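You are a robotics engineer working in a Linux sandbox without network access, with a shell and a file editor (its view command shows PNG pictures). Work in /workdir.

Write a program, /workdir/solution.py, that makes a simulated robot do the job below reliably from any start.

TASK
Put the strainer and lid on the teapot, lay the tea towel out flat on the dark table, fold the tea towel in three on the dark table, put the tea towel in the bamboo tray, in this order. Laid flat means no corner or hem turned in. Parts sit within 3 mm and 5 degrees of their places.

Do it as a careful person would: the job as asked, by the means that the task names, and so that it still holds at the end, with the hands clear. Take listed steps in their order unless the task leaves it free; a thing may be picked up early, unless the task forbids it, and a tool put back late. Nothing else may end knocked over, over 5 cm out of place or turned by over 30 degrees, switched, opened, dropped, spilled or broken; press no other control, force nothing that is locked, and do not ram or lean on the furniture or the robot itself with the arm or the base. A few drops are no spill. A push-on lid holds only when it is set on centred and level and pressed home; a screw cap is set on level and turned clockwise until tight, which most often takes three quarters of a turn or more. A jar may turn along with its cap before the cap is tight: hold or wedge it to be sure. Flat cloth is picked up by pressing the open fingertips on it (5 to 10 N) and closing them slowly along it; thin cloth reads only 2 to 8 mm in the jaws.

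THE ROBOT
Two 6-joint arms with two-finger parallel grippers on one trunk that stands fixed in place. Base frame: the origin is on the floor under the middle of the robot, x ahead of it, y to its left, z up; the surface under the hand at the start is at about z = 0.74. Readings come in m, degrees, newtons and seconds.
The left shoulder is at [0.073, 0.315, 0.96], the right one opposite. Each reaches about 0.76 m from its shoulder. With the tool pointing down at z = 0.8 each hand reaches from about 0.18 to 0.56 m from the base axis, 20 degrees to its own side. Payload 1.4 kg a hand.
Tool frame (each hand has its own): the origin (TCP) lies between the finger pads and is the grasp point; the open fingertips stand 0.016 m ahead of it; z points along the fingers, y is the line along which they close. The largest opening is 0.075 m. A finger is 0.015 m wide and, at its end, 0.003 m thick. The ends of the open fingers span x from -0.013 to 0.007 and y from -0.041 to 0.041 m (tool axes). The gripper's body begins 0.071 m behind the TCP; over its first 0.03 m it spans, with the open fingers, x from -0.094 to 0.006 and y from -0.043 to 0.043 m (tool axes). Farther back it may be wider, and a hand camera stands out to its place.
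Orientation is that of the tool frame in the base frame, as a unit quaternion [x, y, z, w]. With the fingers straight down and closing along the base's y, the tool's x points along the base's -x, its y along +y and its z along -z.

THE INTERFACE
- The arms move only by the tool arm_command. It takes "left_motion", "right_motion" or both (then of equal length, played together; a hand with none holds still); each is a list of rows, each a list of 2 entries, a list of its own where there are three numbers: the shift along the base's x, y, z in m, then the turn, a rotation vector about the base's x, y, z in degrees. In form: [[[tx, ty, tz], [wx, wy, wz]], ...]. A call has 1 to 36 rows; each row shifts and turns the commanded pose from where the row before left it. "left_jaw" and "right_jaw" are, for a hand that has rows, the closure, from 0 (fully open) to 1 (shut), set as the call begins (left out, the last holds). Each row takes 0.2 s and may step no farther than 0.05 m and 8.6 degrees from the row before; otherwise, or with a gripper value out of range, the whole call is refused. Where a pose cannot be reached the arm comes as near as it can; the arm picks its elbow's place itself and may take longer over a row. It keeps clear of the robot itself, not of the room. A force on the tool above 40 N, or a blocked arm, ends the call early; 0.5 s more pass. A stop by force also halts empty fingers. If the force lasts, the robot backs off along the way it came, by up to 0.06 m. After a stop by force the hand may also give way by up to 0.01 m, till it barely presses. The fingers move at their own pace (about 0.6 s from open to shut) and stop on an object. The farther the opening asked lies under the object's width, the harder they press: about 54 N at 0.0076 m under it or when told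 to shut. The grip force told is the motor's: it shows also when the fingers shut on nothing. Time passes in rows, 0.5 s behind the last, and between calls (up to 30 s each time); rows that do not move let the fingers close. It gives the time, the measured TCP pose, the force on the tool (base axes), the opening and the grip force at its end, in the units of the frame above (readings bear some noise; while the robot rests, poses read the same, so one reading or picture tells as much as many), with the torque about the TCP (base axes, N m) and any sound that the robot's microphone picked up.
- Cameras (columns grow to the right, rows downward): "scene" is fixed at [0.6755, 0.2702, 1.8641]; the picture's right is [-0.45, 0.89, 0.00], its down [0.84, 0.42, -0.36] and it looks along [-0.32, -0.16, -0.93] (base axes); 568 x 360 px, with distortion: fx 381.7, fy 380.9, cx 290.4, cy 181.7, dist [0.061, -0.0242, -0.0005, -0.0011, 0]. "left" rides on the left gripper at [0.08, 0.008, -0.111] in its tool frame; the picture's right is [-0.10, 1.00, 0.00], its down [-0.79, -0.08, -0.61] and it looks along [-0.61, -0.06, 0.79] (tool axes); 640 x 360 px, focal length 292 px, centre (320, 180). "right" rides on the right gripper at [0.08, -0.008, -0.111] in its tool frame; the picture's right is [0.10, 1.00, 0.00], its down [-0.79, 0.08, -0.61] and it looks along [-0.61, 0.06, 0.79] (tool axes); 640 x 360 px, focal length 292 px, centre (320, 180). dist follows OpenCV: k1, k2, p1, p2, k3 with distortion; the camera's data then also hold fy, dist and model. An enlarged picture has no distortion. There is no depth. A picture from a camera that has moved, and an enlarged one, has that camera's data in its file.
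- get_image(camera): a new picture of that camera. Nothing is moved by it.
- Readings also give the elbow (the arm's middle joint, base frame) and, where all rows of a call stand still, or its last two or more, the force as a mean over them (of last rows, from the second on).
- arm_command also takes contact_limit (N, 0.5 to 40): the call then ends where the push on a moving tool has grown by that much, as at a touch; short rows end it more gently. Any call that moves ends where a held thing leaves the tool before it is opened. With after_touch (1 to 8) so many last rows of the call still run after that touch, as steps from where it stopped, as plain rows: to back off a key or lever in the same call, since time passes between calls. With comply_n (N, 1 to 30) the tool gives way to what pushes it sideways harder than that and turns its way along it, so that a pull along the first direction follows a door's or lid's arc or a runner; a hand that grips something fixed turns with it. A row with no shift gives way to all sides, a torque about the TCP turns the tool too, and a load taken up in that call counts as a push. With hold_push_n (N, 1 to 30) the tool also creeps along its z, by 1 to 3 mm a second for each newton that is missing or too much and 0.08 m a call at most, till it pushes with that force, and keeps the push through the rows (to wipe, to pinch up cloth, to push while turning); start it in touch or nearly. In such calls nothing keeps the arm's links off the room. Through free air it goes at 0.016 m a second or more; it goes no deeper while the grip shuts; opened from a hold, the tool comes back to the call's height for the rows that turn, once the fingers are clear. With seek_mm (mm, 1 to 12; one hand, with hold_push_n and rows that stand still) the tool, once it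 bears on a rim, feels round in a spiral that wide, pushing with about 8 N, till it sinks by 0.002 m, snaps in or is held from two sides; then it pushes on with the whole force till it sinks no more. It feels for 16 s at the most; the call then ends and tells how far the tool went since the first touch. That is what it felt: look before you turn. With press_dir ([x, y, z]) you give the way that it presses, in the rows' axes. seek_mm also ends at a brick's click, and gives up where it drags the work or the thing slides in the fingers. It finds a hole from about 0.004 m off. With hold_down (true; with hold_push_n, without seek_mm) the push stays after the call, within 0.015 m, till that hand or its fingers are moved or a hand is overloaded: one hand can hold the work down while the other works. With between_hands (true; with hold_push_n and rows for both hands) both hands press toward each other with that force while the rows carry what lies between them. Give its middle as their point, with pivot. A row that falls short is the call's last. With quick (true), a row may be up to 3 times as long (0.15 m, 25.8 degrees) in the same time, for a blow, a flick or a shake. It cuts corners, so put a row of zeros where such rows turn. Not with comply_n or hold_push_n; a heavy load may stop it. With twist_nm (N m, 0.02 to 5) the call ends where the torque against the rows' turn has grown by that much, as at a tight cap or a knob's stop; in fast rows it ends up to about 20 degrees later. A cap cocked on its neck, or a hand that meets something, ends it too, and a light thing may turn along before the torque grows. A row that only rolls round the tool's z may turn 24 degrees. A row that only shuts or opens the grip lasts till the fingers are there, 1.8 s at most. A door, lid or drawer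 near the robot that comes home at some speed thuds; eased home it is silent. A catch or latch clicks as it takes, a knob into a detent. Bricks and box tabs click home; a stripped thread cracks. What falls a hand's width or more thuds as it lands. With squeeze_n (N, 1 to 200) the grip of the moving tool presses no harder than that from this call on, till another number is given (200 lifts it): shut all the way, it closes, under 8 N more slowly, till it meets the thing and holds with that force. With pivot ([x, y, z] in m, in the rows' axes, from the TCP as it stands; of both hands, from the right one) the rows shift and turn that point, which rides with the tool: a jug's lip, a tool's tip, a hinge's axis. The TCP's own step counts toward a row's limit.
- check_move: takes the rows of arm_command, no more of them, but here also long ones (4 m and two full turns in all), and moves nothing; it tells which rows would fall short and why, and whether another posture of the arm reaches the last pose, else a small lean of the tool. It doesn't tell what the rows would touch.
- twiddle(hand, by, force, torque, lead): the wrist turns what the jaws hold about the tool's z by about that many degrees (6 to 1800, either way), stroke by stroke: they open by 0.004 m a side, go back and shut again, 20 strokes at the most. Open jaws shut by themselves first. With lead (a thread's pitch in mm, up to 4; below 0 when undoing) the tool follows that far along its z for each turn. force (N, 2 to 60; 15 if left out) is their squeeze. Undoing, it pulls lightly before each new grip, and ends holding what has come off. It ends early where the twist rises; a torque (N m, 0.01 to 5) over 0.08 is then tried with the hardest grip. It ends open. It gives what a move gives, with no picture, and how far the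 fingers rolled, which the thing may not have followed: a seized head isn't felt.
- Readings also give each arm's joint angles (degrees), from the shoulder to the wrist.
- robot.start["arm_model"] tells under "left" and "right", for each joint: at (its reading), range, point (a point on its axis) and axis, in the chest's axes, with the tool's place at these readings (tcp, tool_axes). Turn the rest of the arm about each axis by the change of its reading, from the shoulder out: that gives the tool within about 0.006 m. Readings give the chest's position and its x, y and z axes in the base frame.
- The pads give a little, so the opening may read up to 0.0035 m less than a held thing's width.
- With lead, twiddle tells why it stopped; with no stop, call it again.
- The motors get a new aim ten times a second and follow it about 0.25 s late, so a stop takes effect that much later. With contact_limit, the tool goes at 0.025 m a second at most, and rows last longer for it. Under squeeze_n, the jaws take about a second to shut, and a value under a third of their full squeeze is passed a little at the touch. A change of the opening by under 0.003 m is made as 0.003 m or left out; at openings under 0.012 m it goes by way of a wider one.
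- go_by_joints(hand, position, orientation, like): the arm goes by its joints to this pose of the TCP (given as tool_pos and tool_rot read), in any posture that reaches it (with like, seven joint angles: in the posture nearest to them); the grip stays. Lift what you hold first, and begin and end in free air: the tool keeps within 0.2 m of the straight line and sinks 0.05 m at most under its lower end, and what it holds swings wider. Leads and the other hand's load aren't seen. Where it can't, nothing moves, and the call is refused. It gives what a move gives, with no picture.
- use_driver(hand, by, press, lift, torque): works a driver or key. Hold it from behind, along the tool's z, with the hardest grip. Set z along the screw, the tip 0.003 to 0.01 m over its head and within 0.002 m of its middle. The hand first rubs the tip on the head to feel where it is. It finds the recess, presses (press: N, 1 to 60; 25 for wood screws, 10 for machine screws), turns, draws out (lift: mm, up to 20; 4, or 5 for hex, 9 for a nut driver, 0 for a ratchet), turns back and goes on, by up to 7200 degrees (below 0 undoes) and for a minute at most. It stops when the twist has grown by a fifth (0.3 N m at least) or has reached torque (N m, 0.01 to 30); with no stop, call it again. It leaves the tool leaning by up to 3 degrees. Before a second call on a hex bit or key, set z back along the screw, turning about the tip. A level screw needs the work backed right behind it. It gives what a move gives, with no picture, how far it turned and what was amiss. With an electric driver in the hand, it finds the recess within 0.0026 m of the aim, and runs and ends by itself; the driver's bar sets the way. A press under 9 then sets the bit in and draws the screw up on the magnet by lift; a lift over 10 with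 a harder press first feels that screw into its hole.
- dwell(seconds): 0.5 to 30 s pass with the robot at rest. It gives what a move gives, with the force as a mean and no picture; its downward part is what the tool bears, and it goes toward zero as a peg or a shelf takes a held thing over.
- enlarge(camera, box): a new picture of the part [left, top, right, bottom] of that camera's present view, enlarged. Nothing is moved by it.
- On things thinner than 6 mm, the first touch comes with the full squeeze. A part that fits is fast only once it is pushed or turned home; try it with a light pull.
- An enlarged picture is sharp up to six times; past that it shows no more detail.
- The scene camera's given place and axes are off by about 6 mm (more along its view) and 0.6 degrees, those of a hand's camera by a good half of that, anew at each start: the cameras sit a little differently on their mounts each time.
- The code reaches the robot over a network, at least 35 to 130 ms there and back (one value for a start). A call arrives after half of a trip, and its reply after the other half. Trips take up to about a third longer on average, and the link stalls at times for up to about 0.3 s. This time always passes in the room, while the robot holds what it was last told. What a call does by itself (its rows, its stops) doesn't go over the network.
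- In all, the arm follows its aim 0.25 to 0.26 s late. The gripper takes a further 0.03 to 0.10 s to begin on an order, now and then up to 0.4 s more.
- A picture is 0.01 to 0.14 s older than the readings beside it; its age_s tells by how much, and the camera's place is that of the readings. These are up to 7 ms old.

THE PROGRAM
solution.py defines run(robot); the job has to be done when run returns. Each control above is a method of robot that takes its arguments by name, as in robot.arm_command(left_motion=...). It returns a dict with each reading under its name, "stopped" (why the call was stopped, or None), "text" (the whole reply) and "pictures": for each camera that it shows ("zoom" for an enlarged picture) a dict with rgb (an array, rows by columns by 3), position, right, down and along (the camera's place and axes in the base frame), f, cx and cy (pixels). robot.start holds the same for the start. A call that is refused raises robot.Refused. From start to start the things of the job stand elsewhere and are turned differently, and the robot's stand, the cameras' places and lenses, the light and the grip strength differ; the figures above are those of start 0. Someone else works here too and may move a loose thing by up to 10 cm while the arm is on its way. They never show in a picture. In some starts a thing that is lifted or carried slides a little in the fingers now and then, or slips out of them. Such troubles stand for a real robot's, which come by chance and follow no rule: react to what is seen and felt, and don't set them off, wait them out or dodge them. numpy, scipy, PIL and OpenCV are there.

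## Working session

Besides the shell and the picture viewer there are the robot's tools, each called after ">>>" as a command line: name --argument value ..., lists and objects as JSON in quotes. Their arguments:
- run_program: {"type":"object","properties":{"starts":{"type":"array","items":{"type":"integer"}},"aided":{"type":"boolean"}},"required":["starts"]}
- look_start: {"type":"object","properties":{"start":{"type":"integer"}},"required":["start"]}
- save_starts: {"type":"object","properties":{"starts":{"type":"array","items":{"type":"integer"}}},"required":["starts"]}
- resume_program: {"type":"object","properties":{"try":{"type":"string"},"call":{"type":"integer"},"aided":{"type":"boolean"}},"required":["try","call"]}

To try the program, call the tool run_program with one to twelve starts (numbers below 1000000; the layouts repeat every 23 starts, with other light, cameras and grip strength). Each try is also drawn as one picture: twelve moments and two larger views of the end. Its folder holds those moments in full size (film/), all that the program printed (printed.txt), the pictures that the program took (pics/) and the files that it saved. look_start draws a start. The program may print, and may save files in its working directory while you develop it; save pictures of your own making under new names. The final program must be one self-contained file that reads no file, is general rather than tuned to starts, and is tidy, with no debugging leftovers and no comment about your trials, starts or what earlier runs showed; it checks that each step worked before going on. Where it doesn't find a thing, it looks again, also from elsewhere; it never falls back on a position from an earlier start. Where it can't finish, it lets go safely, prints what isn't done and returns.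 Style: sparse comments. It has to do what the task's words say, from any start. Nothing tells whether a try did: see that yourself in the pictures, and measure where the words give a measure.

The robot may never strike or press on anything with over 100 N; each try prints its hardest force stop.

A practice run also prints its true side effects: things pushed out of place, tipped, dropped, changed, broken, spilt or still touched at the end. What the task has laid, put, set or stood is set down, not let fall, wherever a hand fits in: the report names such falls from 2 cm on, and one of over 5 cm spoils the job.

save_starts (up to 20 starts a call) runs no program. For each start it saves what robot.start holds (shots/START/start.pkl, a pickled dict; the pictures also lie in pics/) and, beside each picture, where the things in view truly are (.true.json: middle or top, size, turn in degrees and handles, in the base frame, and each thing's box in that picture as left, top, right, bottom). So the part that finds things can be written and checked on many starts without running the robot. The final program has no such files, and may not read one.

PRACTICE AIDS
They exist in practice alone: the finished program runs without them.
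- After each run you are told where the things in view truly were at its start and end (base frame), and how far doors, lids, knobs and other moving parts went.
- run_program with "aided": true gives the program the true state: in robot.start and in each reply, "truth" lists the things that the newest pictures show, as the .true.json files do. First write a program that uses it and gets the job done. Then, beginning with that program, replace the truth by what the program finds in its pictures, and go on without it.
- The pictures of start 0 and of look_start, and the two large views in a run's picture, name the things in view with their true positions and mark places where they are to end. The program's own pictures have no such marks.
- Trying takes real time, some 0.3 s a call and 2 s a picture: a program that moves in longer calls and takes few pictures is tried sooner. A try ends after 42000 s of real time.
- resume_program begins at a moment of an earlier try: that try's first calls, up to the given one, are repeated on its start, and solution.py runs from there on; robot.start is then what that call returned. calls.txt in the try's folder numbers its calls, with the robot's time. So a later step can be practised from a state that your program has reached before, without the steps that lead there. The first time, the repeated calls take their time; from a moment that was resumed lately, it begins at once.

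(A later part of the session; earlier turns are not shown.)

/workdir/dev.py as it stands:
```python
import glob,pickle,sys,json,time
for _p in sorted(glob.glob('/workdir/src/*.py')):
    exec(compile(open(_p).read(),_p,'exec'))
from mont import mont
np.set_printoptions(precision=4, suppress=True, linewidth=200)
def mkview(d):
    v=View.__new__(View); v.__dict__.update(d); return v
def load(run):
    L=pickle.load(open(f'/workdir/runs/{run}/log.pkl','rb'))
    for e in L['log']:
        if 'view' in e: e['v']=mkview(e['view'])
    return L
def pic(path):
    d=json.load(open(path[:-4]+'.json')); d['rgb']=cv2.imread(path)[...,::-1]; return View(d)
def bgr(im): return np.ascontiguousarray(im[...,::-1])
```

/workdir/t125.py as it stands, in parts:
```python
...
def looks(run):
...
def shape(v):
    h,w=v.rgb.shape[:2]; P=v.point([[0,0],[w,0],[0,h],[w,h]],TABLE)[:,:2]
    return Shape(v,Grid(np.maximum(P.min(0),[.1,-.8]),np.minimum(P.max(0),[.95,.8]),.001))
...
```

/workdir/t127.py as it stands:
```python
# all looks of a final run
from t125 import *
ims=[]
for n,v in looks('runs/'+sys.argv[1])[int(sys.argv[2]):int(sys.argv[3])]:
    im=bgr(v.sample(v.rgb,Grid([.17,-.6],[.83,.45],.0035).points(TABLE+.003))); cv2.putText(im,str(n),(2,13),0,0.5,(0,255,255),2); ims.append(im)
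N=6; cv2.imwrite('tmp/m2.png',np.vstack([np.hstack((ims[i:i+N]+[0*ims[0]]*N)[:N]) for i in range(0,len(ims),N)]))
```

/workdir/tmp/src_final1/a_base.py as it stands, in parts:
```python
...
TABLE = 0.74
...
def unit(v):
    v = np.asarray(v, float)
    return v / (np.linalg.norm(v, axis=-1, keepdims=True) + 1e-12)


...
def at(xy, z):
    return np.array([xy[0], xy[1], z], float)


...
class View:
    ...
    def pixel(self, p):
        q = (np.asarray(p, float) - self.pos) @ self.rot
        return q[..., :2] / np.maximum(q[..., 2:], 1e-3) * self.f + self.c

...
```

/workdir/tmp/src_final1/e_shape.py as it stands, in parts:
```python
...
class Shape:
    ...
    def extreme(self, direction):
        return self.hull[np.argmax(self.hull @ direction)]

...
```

View /workdir/tmp/m.png

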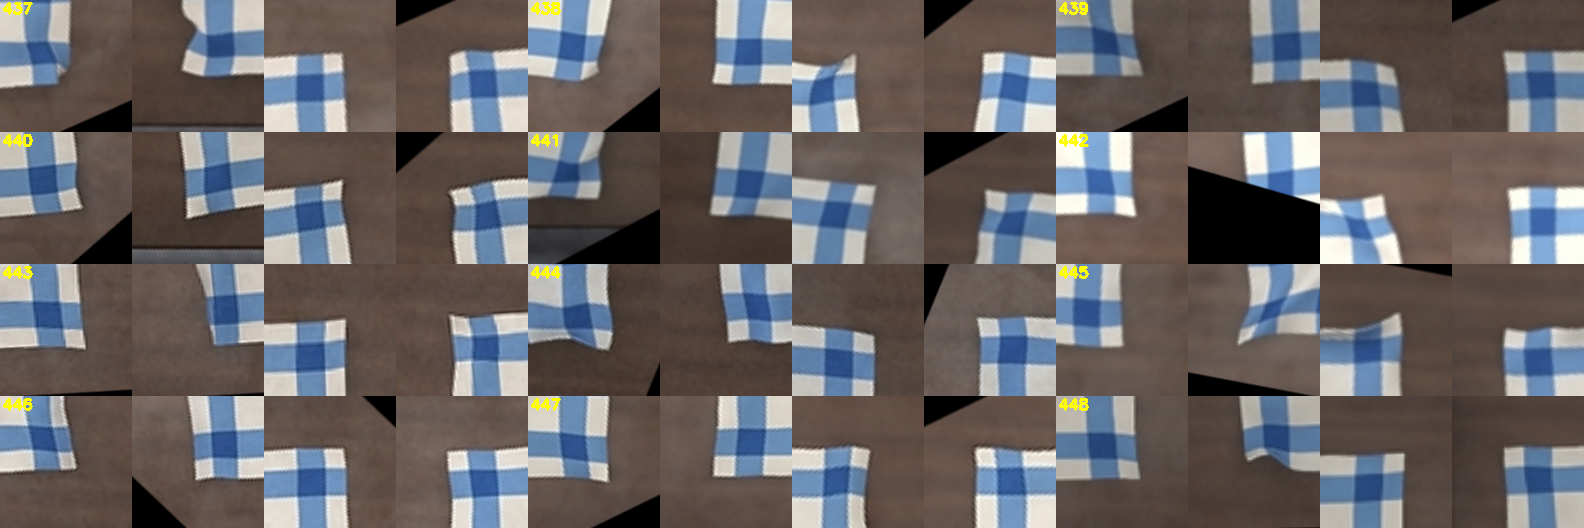

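View /workdir/tmp/m2.png

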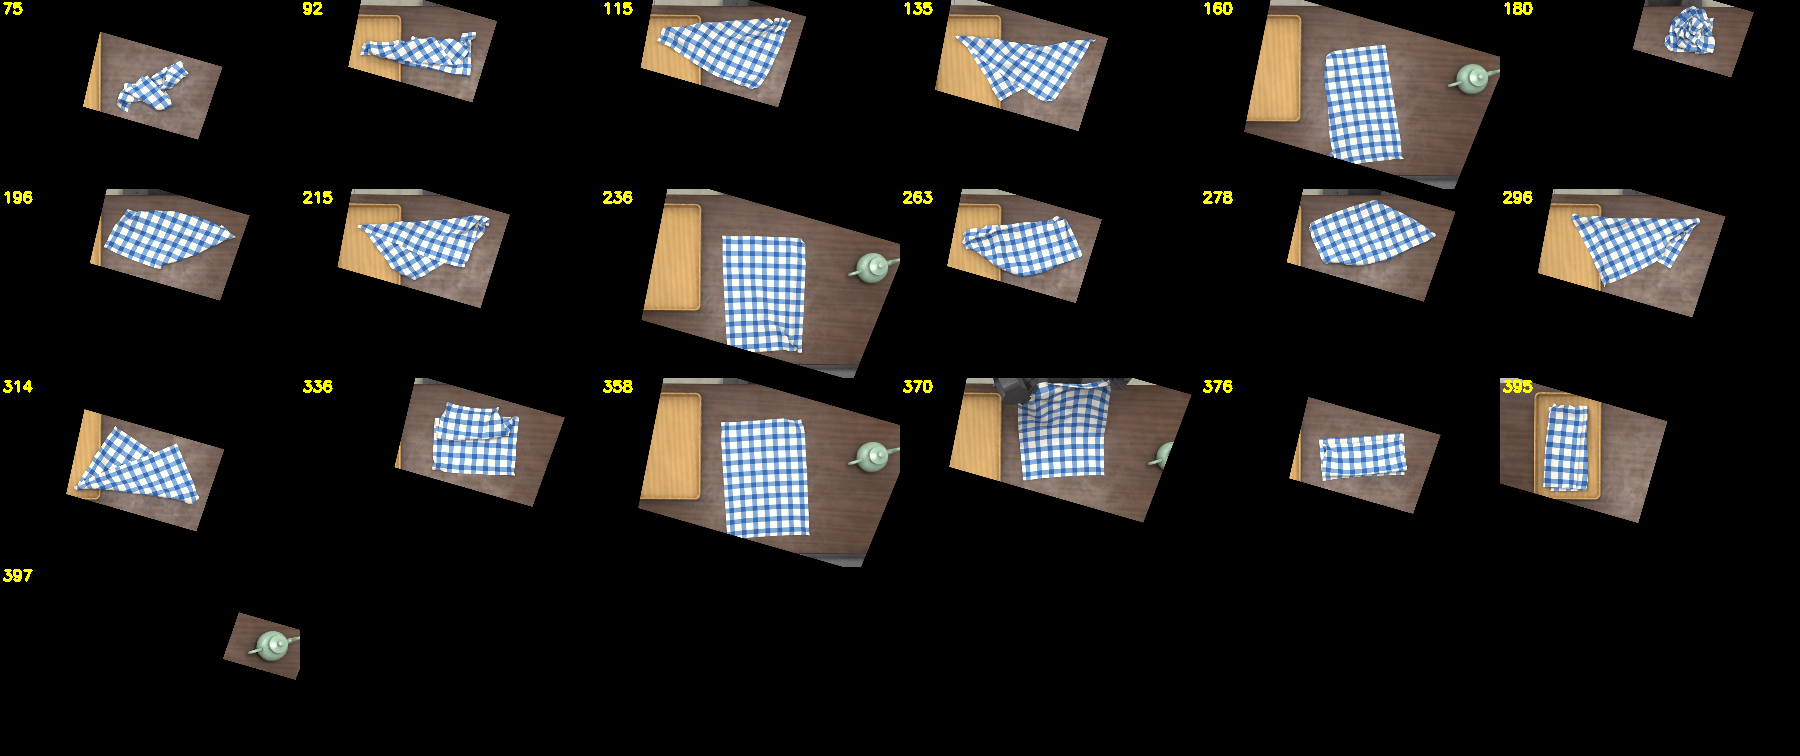

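```bash
cd /workdir; ls runs/087_start442/pics | grep png | sort -n | sed -n '/^358/,/^370/p' | tr '\n' ' '; cat > t128.py <<'E'
from t125 import *
ims=[]
for st,n in (('437',1326),('438',1467)):
    Ls=looks('runs/087_start'+st); k=[i for i,(m,v) in enumerate(Ls) if m==n][0]
    for m,v in Ls[k:k+2]:
        s=shape(v); p=s.extreme(unit([1,1])); c=v.pixel(at(p,TABLE)).astype(int)
        im=cv2.copyMakeBorder(bgr(v.rgb),40,40,40,40,0)[c[1]+10:c[1]+70,c[0]+10:c[0]+70]; im=cv2.resize(im,(360,360),interpolation=cv2.INTER_CUBIC); cv2.putText(im,f'{st} {m}',(2,15),0,.6,(0,255,255),2); ims.append(im)
f=[f for f in sorted(glob.glob('runs/087_start442/pics/36*_zoom.png'))][0]; im=cv2.imread(f); ims.append(cv2.resize(im,(im.shape[1]*360//im.shape[0],360)))
cv2.imwrite('tmp/m.png',np.hstack(ims))
E
python3 t128.py; python3 t127.py 087_start437 0 48
```

```text
358_zoom.png 360_right.png 361_zoom.png 363_left.png 364_right.png 369_scene.png 370_zoom.png 
```

View /workdir/tmp/m.png

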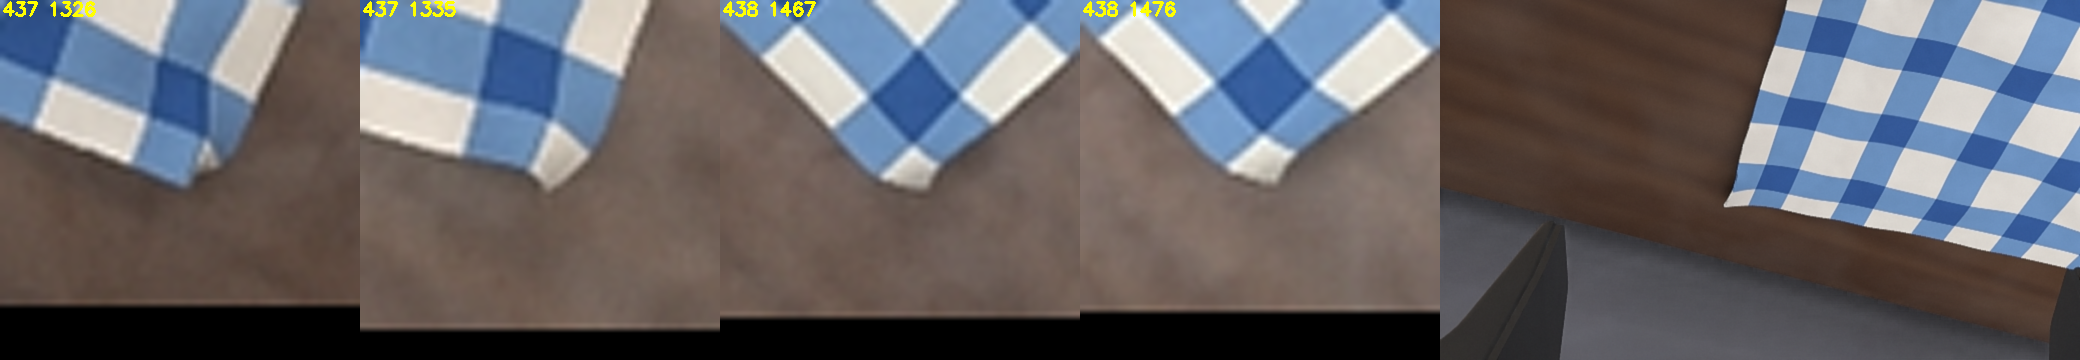

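View /workdir/tmp/m2.png

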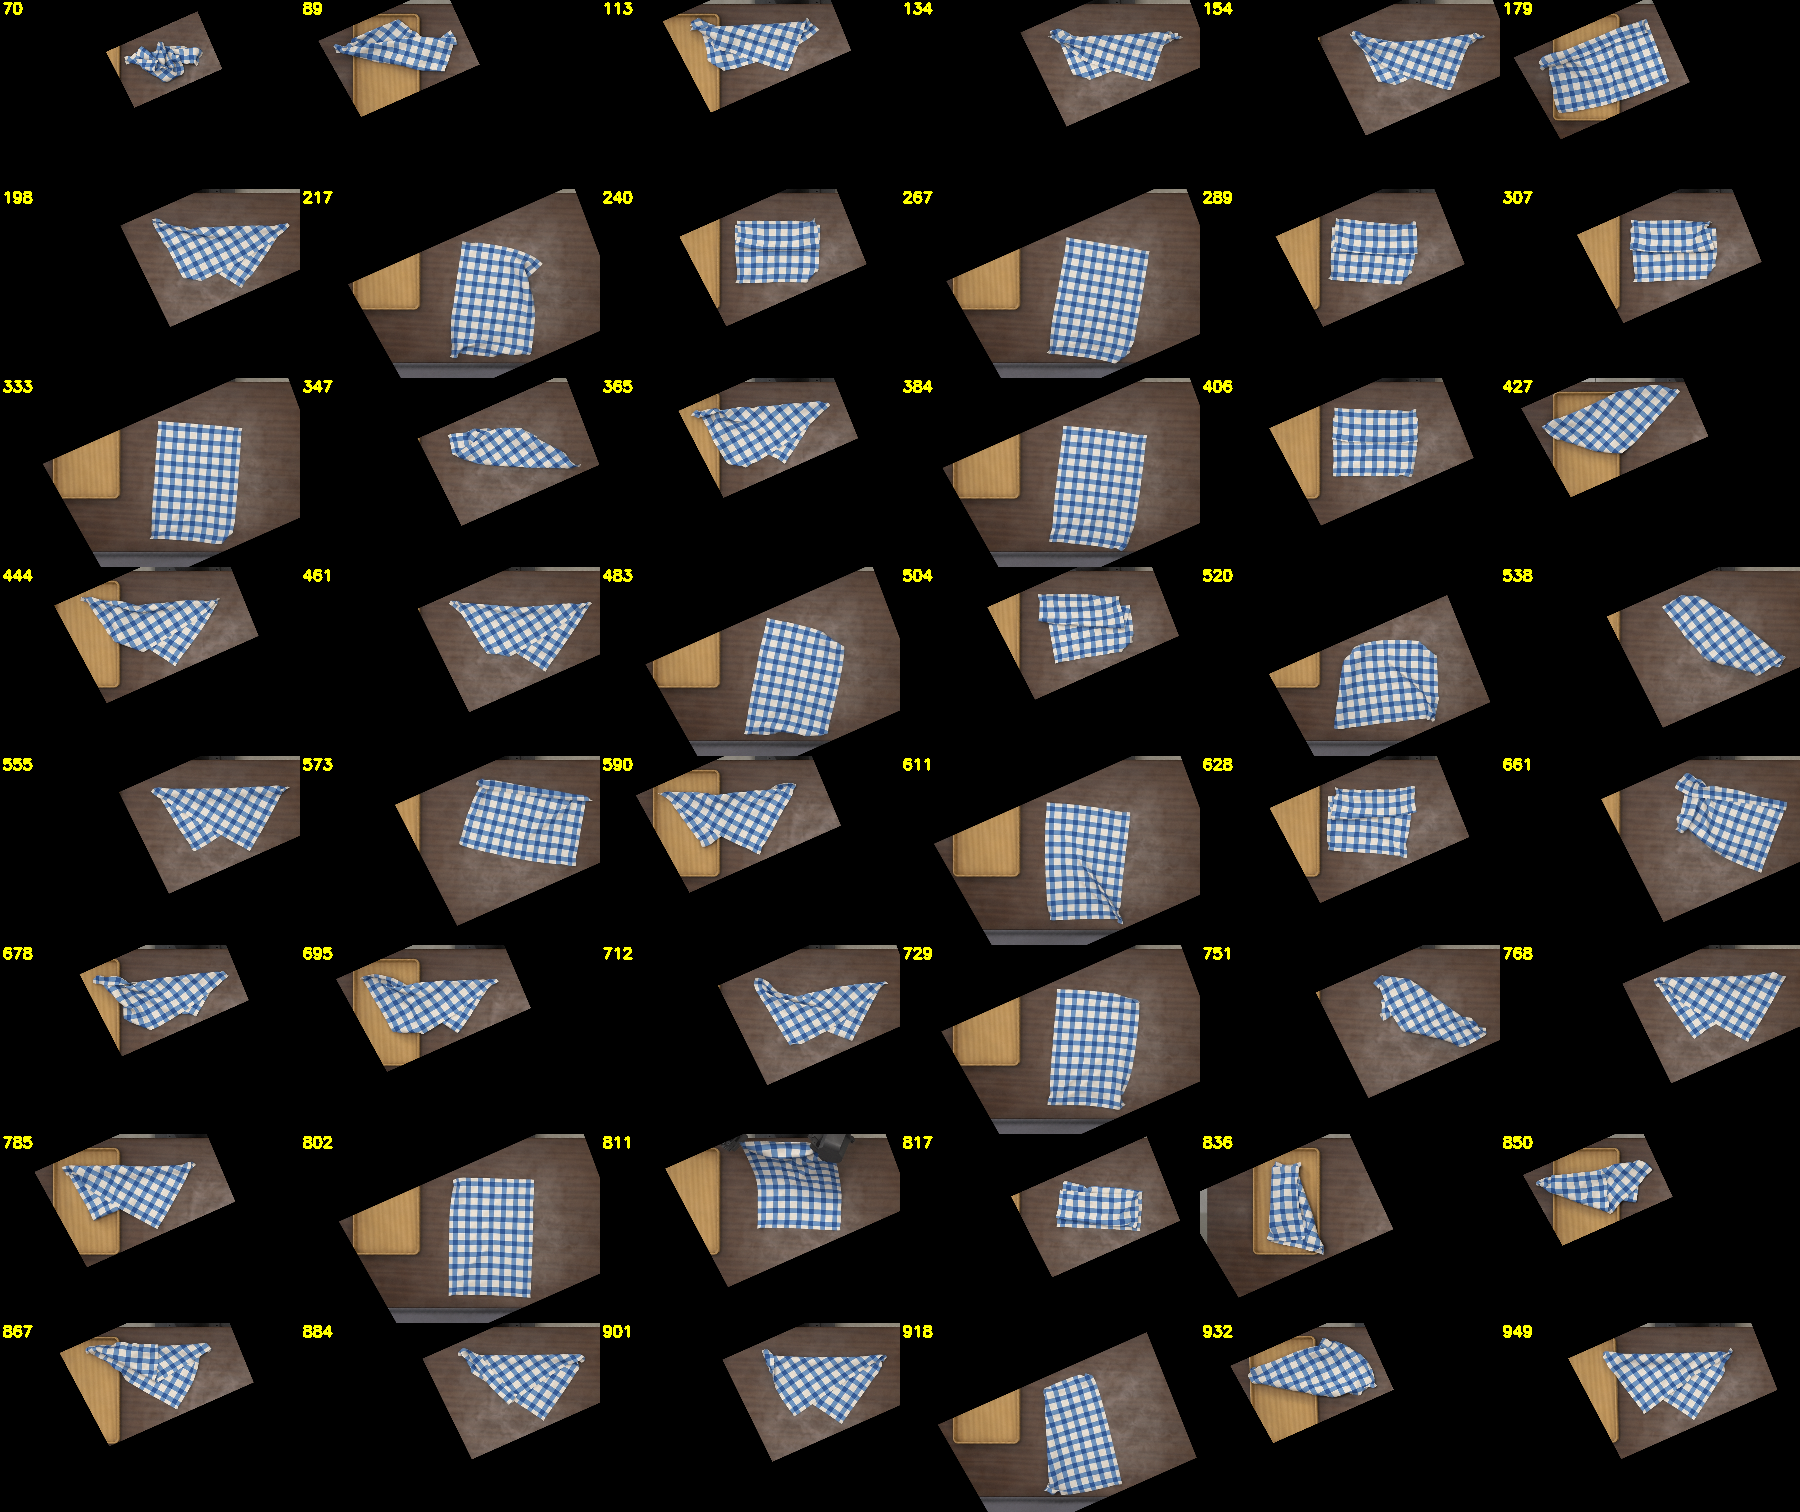

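```bash
cd /workdir; ls; wc -l solution.py
```

```text
build.py
dev.py
ed.py
exp
lg.sh
mont.py
pics
runs
sheet.py
shots
solution.py
src
start0
t1.py
t10.py
t100.py
t101.py
t102.py
t103.py
t104.py
t105.py
t106.py
t107.py
t108.py
t109.py
t11.py
t110.py
t111.py
t112.py
t113.py
t114.py
t115.py
t116.py
t117.py
t118.py
t119.py
t12.py
t120.py
t121.py
t122.py
t123.py
t124.py
t125.py
t126.py
t127.py
t128.py
t13.py
t14.py
t15.py
t16.py
t17.py
t18.py
t19.py
t2.py
t20.py
t21.py
t22.py
t23.py
t24.py
t25.py
t26.py
t27.py
t28.py
t29.py
t3.py
t30.py
t31.py
t32.py
t33.py
t34.py
t35.py
t36.py
t37.py
t38.py
t39.py
t4.py
t40.py
t41.py
t42.py
t43.py
t44.py
t45.py
t46.py
t47.py
t48.py
t49.py
t5.py
t50.py
t51.py
t52.py
t53.py
t54.py
t55.py
t56.py
t57.py
t58.py
t59.py
t6.py
t60.py
t61.py
t62.py
t63.py
t64.py
t65.py
t66.py
t67.py
t68.py
t69.py
t7.py
t70.py
t71.py
t72.py
t73.py
t74.py
t75.py
t76.py
t77.py
t78.py
t79.py
t8.py
t80.py
t81.py
t82.py
t83.py
t84.py
t85.py
t86.py
t87.py
t88.py
t89.py
t9.py
t90.py
t91.py
t92.py
t93.py
t94.py
t95.py
t96.py
t97.py
t98.py
t99.py
t_ik.py
tags.py
tmp
2065 solution.py
```

```bash
cd /workdir; ls src; wc -l src/*; cat src/z_run.py
```

```text
a_base.py
b_see.py
c_rig.py
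d_room.py
e_round.py
e_shape.py
f_teapot.py
f_towel.py
z_run.py
   211 src/a_base.py
   208 src/b_see.py
   190 src/c_rig.py
   227 src/d_room.py
   135 src/e_round.py
   185 src/e_shape.py
   327 src/f_teapot.py
   551 src/f_towel.py
    31 src/z_run.py
  2065 total


def look_round(rig, room):
    """Surveys the table, with the hands in other places until the teapot and the tray are both seen."""
    for way in range(6):
        rig.rise(way)
        room.survey(rig.look("scene"))
        if room.pot is not None and room.tray is not None:
            return
    raise Failure("the teapot or the tray is not to be seen")


def run(robot):
    rig, room = Rig(robot), Room()
    planner = Planner(rig, room)
    teapot, towel = Teapot(rig, room, planner), Towel(rig, room, planner)
    try:
        look_round(rig, room)
        rig.calibrate()
        teapot.close()
        towel.finish(4000)
        if not teapot.still_closed():
            teapot.close()
            planner.park()
        print("Done: the teapot is closed and the folded tea towel lies in the tray.")
    except (Failure, Mishap, robot.Refused) as reason:
        with contextlib.suppress(Mishap, robot.Refused):
            teapot.put_down()
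            towel.put_down()
        undone = [f"put the {part.name} on the teapot" for part in teapot.PARTS if part.name not in teapot.placed]
        print(f"Stopped: {str(reason) or 'a move went wrong'}. Not done:", "; ".join(undone + list(towel.STEPS[towel.stage:])))
```

```bash
cd /workdir; grep -n "def stowed" -A45 solution.py; ls runs | tail -14; cat t125.py
```

```text
1934:    def stowed(self, shape):
1935-        return self.folded(shape, 0.33) and self.room.off_tray(shape.hull).max() < -0.004
1936-
1937-    def nudge(self, spot, way, distance):
1938-        """Presses on the folded towel and slides it along."""
1939-        spots = {"right": (spot, left_of(way), 0.3)}
1940-        rots = self.planner.grips(spots)[0]
1941-        if self.planner.travel({"right": (at(spot, self.HOVER), rots["right"])}, jaws={"right": 0.3}):
1942-            self.grips = rots
1943-            if self.press(spots, rots):
1944-                self.rig.shift({"right": at((distance + 0.006) * way, 0)}, step=0.008)
1945-            self.release()
1946-
1947-    def scoop(self, end, axis, gap):
1948-        """Slides a finger of the right hand under an end of the folded towel, and pinches; whether it holds all layers."""
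1949-        rig, hand = self.rig, "right"
1950-        level, end = tool(bearing(axis) - 90), end + left_of(axis) * (0.005, 0, -0.01)[self.scoops % 3]
1951-        back, tilt = np.interp(gap, [0.015, 0.03], [0.007, 0.014]), np.interp(gap, [0.02, 0.052], [20, 45])
1952-        depth = 0.022
1953-
1954-        def pose(along, z, tilt, force=0):
1955-            rot = turn(at(-tilt * left_of(axis), 0)) @ level
1956-            pos = at(end + along * axis, TABLE + z) + rot @ [0, 0.0255 * np.sign(rot[2, 1]), -TIP]
1957-            return pos - rig.arms[hand].give(pos, rot, force * UP), rot
1958-
1959-        pos, rot = pose(-back, 0.09, tilt)
1960-        self.planner.travel({hand: (pos + TIP * rot[:, 2], rot)}, jaws={hand: 0.4})
1961-        if norm((rig.pos(hand) - pos)[:2]) > 0.03:
1962-            return False
1963-        rig.sight(hand)
1964-        rig.move({hand: [pose(-back, 0.026, tilt)]}, step=0.04)
1965-        rig.settle([hand])
1966-        rig.move({hand: [pose(-back, 0, tilt), pose(-back, -0.006, tilt, 1)]}, step=0.008)
1967-        held_back = rig.reading(hand)[0][2] - rig.aim[hand][0][2]
1968-        low = -0.006 - np.clip(0.007 - held_back, 0, 0.006)
1969-        under = [pose(-back, low, tilt, 1), pose(0, low, max(tilt, 35), 1), pose(depth, low, 45, 1)]
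1970-        rig.move({hand: under}, step=0.005, swing=4, hold_push_n=1, press_dir=[0, 0, -1])
1971-        # Nearly upright, the finger stays on the table as the jaws shut, so the lowest layer can't get away.
1972-        rig.move({hand: [pose(depth, low, 9, 3)]}, step=0.008, swing=5)
1973-        depth += np.clip((pose(depth, low, 9)[0] - rig.pos(hand))[:2] @ axis + 0.002, 0, 0.01)
1974-        rig.move({hand: [pose(depth, low, 9, 3), pose(depth, low, 9, 6)]}, step=0.006)
1975-        rig.jaws({hand: 1}, rows=2)
1976-        self.grips, self.corners = {hand: level}, {hand: Corner(end, axis, 1, False)}
1977-        if 3.8 - 0.15 * self.scoops < 1000 * rig.width(hand) < 8 + 0.5 * self.scoops:
1978-            return True
1979-        rig.move({hand: [pose(depth, 0.002, 9)]})
085_start435
086_start435
087_start437
087_start438
087_start439
087_start440
087_start441
087_start442
087_start443
087_start444
087_start445
087_start446
087_start447
087_start448
# final runs: looks from pics/ ; montage of last flat, folded, stowed
from dev import *
import glob,os
def looks(run):
    first=pic(run+'/pics/000_scene.png'); gain=balance(first,False); fs=sorted(glob.glob(run+'/pics/*.png'),key=lambda f:int(os.path.basename(f).split('_')[0]))
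    out=[]
    for a,b in zip(fs,fs[1:]):
        if a.endswith('scene.png') and b.endswith('zoom.png') and int(os.path.basename(b).split('_')[0])>9:
            v=pic(b)
            if norm(v.pos-first.pos)>.01: continue
            v.rgb=np.clip(v.rgb*gain+.5,0,255).astype(np.uint8); out.append((int(os.path.basename(b).split('_')[0]),v))
    return out
def shape(v):
    h,w=v.rgb.shape[:2]; P=v.point([[0,0],[w,0],[0,h],[w,h]],TABLE)[:,:2]
    return Shape(v,Grid(np.maximum(P.min(0),[.1,-.8]),np.minimum(P.max(0),[.95,.8]),.001))
def ortho(v,s,half,k):
    m=s.box()[0]; im=bgr(v.sample(v.rgb,Grid(m-half,m+half,.001).points(TABLE+.004))); return cv2.resize(im,None,fx=k,fy=k,interpolation=cv2.INTER_AREA)
if __name__=='__main__':
    rows=[]
    for run in sorted(glob.glob(f'runs/{sys.argv[1]}_start*')):
        if len(sys.argv)>2 and run.split('start')[1] not in sys.argv[2:]: continue
        Ls=looks(run); S=[]
        for n,v in Ls[::-1]:
            s=shape(v)
            if s.area<.025: continue
            S.append((n,v,s))
            if s.area>.11 and s.flat(): break
        S=S[::-1]; strips=[x for x in S if .03<x[2].area<.05]
        ims=[]
        for (n,v,s),half in zip((S[0],strips[0],S[-1]),([.24,.19],[.24,.19],[.24,.14])):
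            _,ax,l,w=s.box(); t=f'{l:.3f}x{w:.3f} sq{s.area/l/w:.2f} th{s.threads(ax).real:.2f}'; print(run[-3:],n,t,end=' | ')
            im=ortho(v,s,np.array(half),.6); cv2.putText(im,f'{run[-3:]} {l:.3f}x{w:.3f}',(2,13),0,0.45,(0,255,255),1); ims.append(im)
        print(len(Ls),'looks'); rows.append(np.hstack(ims))
    N=3; cv2.imwrite('tmp/m.png',np.vstack([np.hstack((rows[i:i+N]+[0*rows[0]]*N)[:N]) for i in range(0,len(rows),N)]))
```

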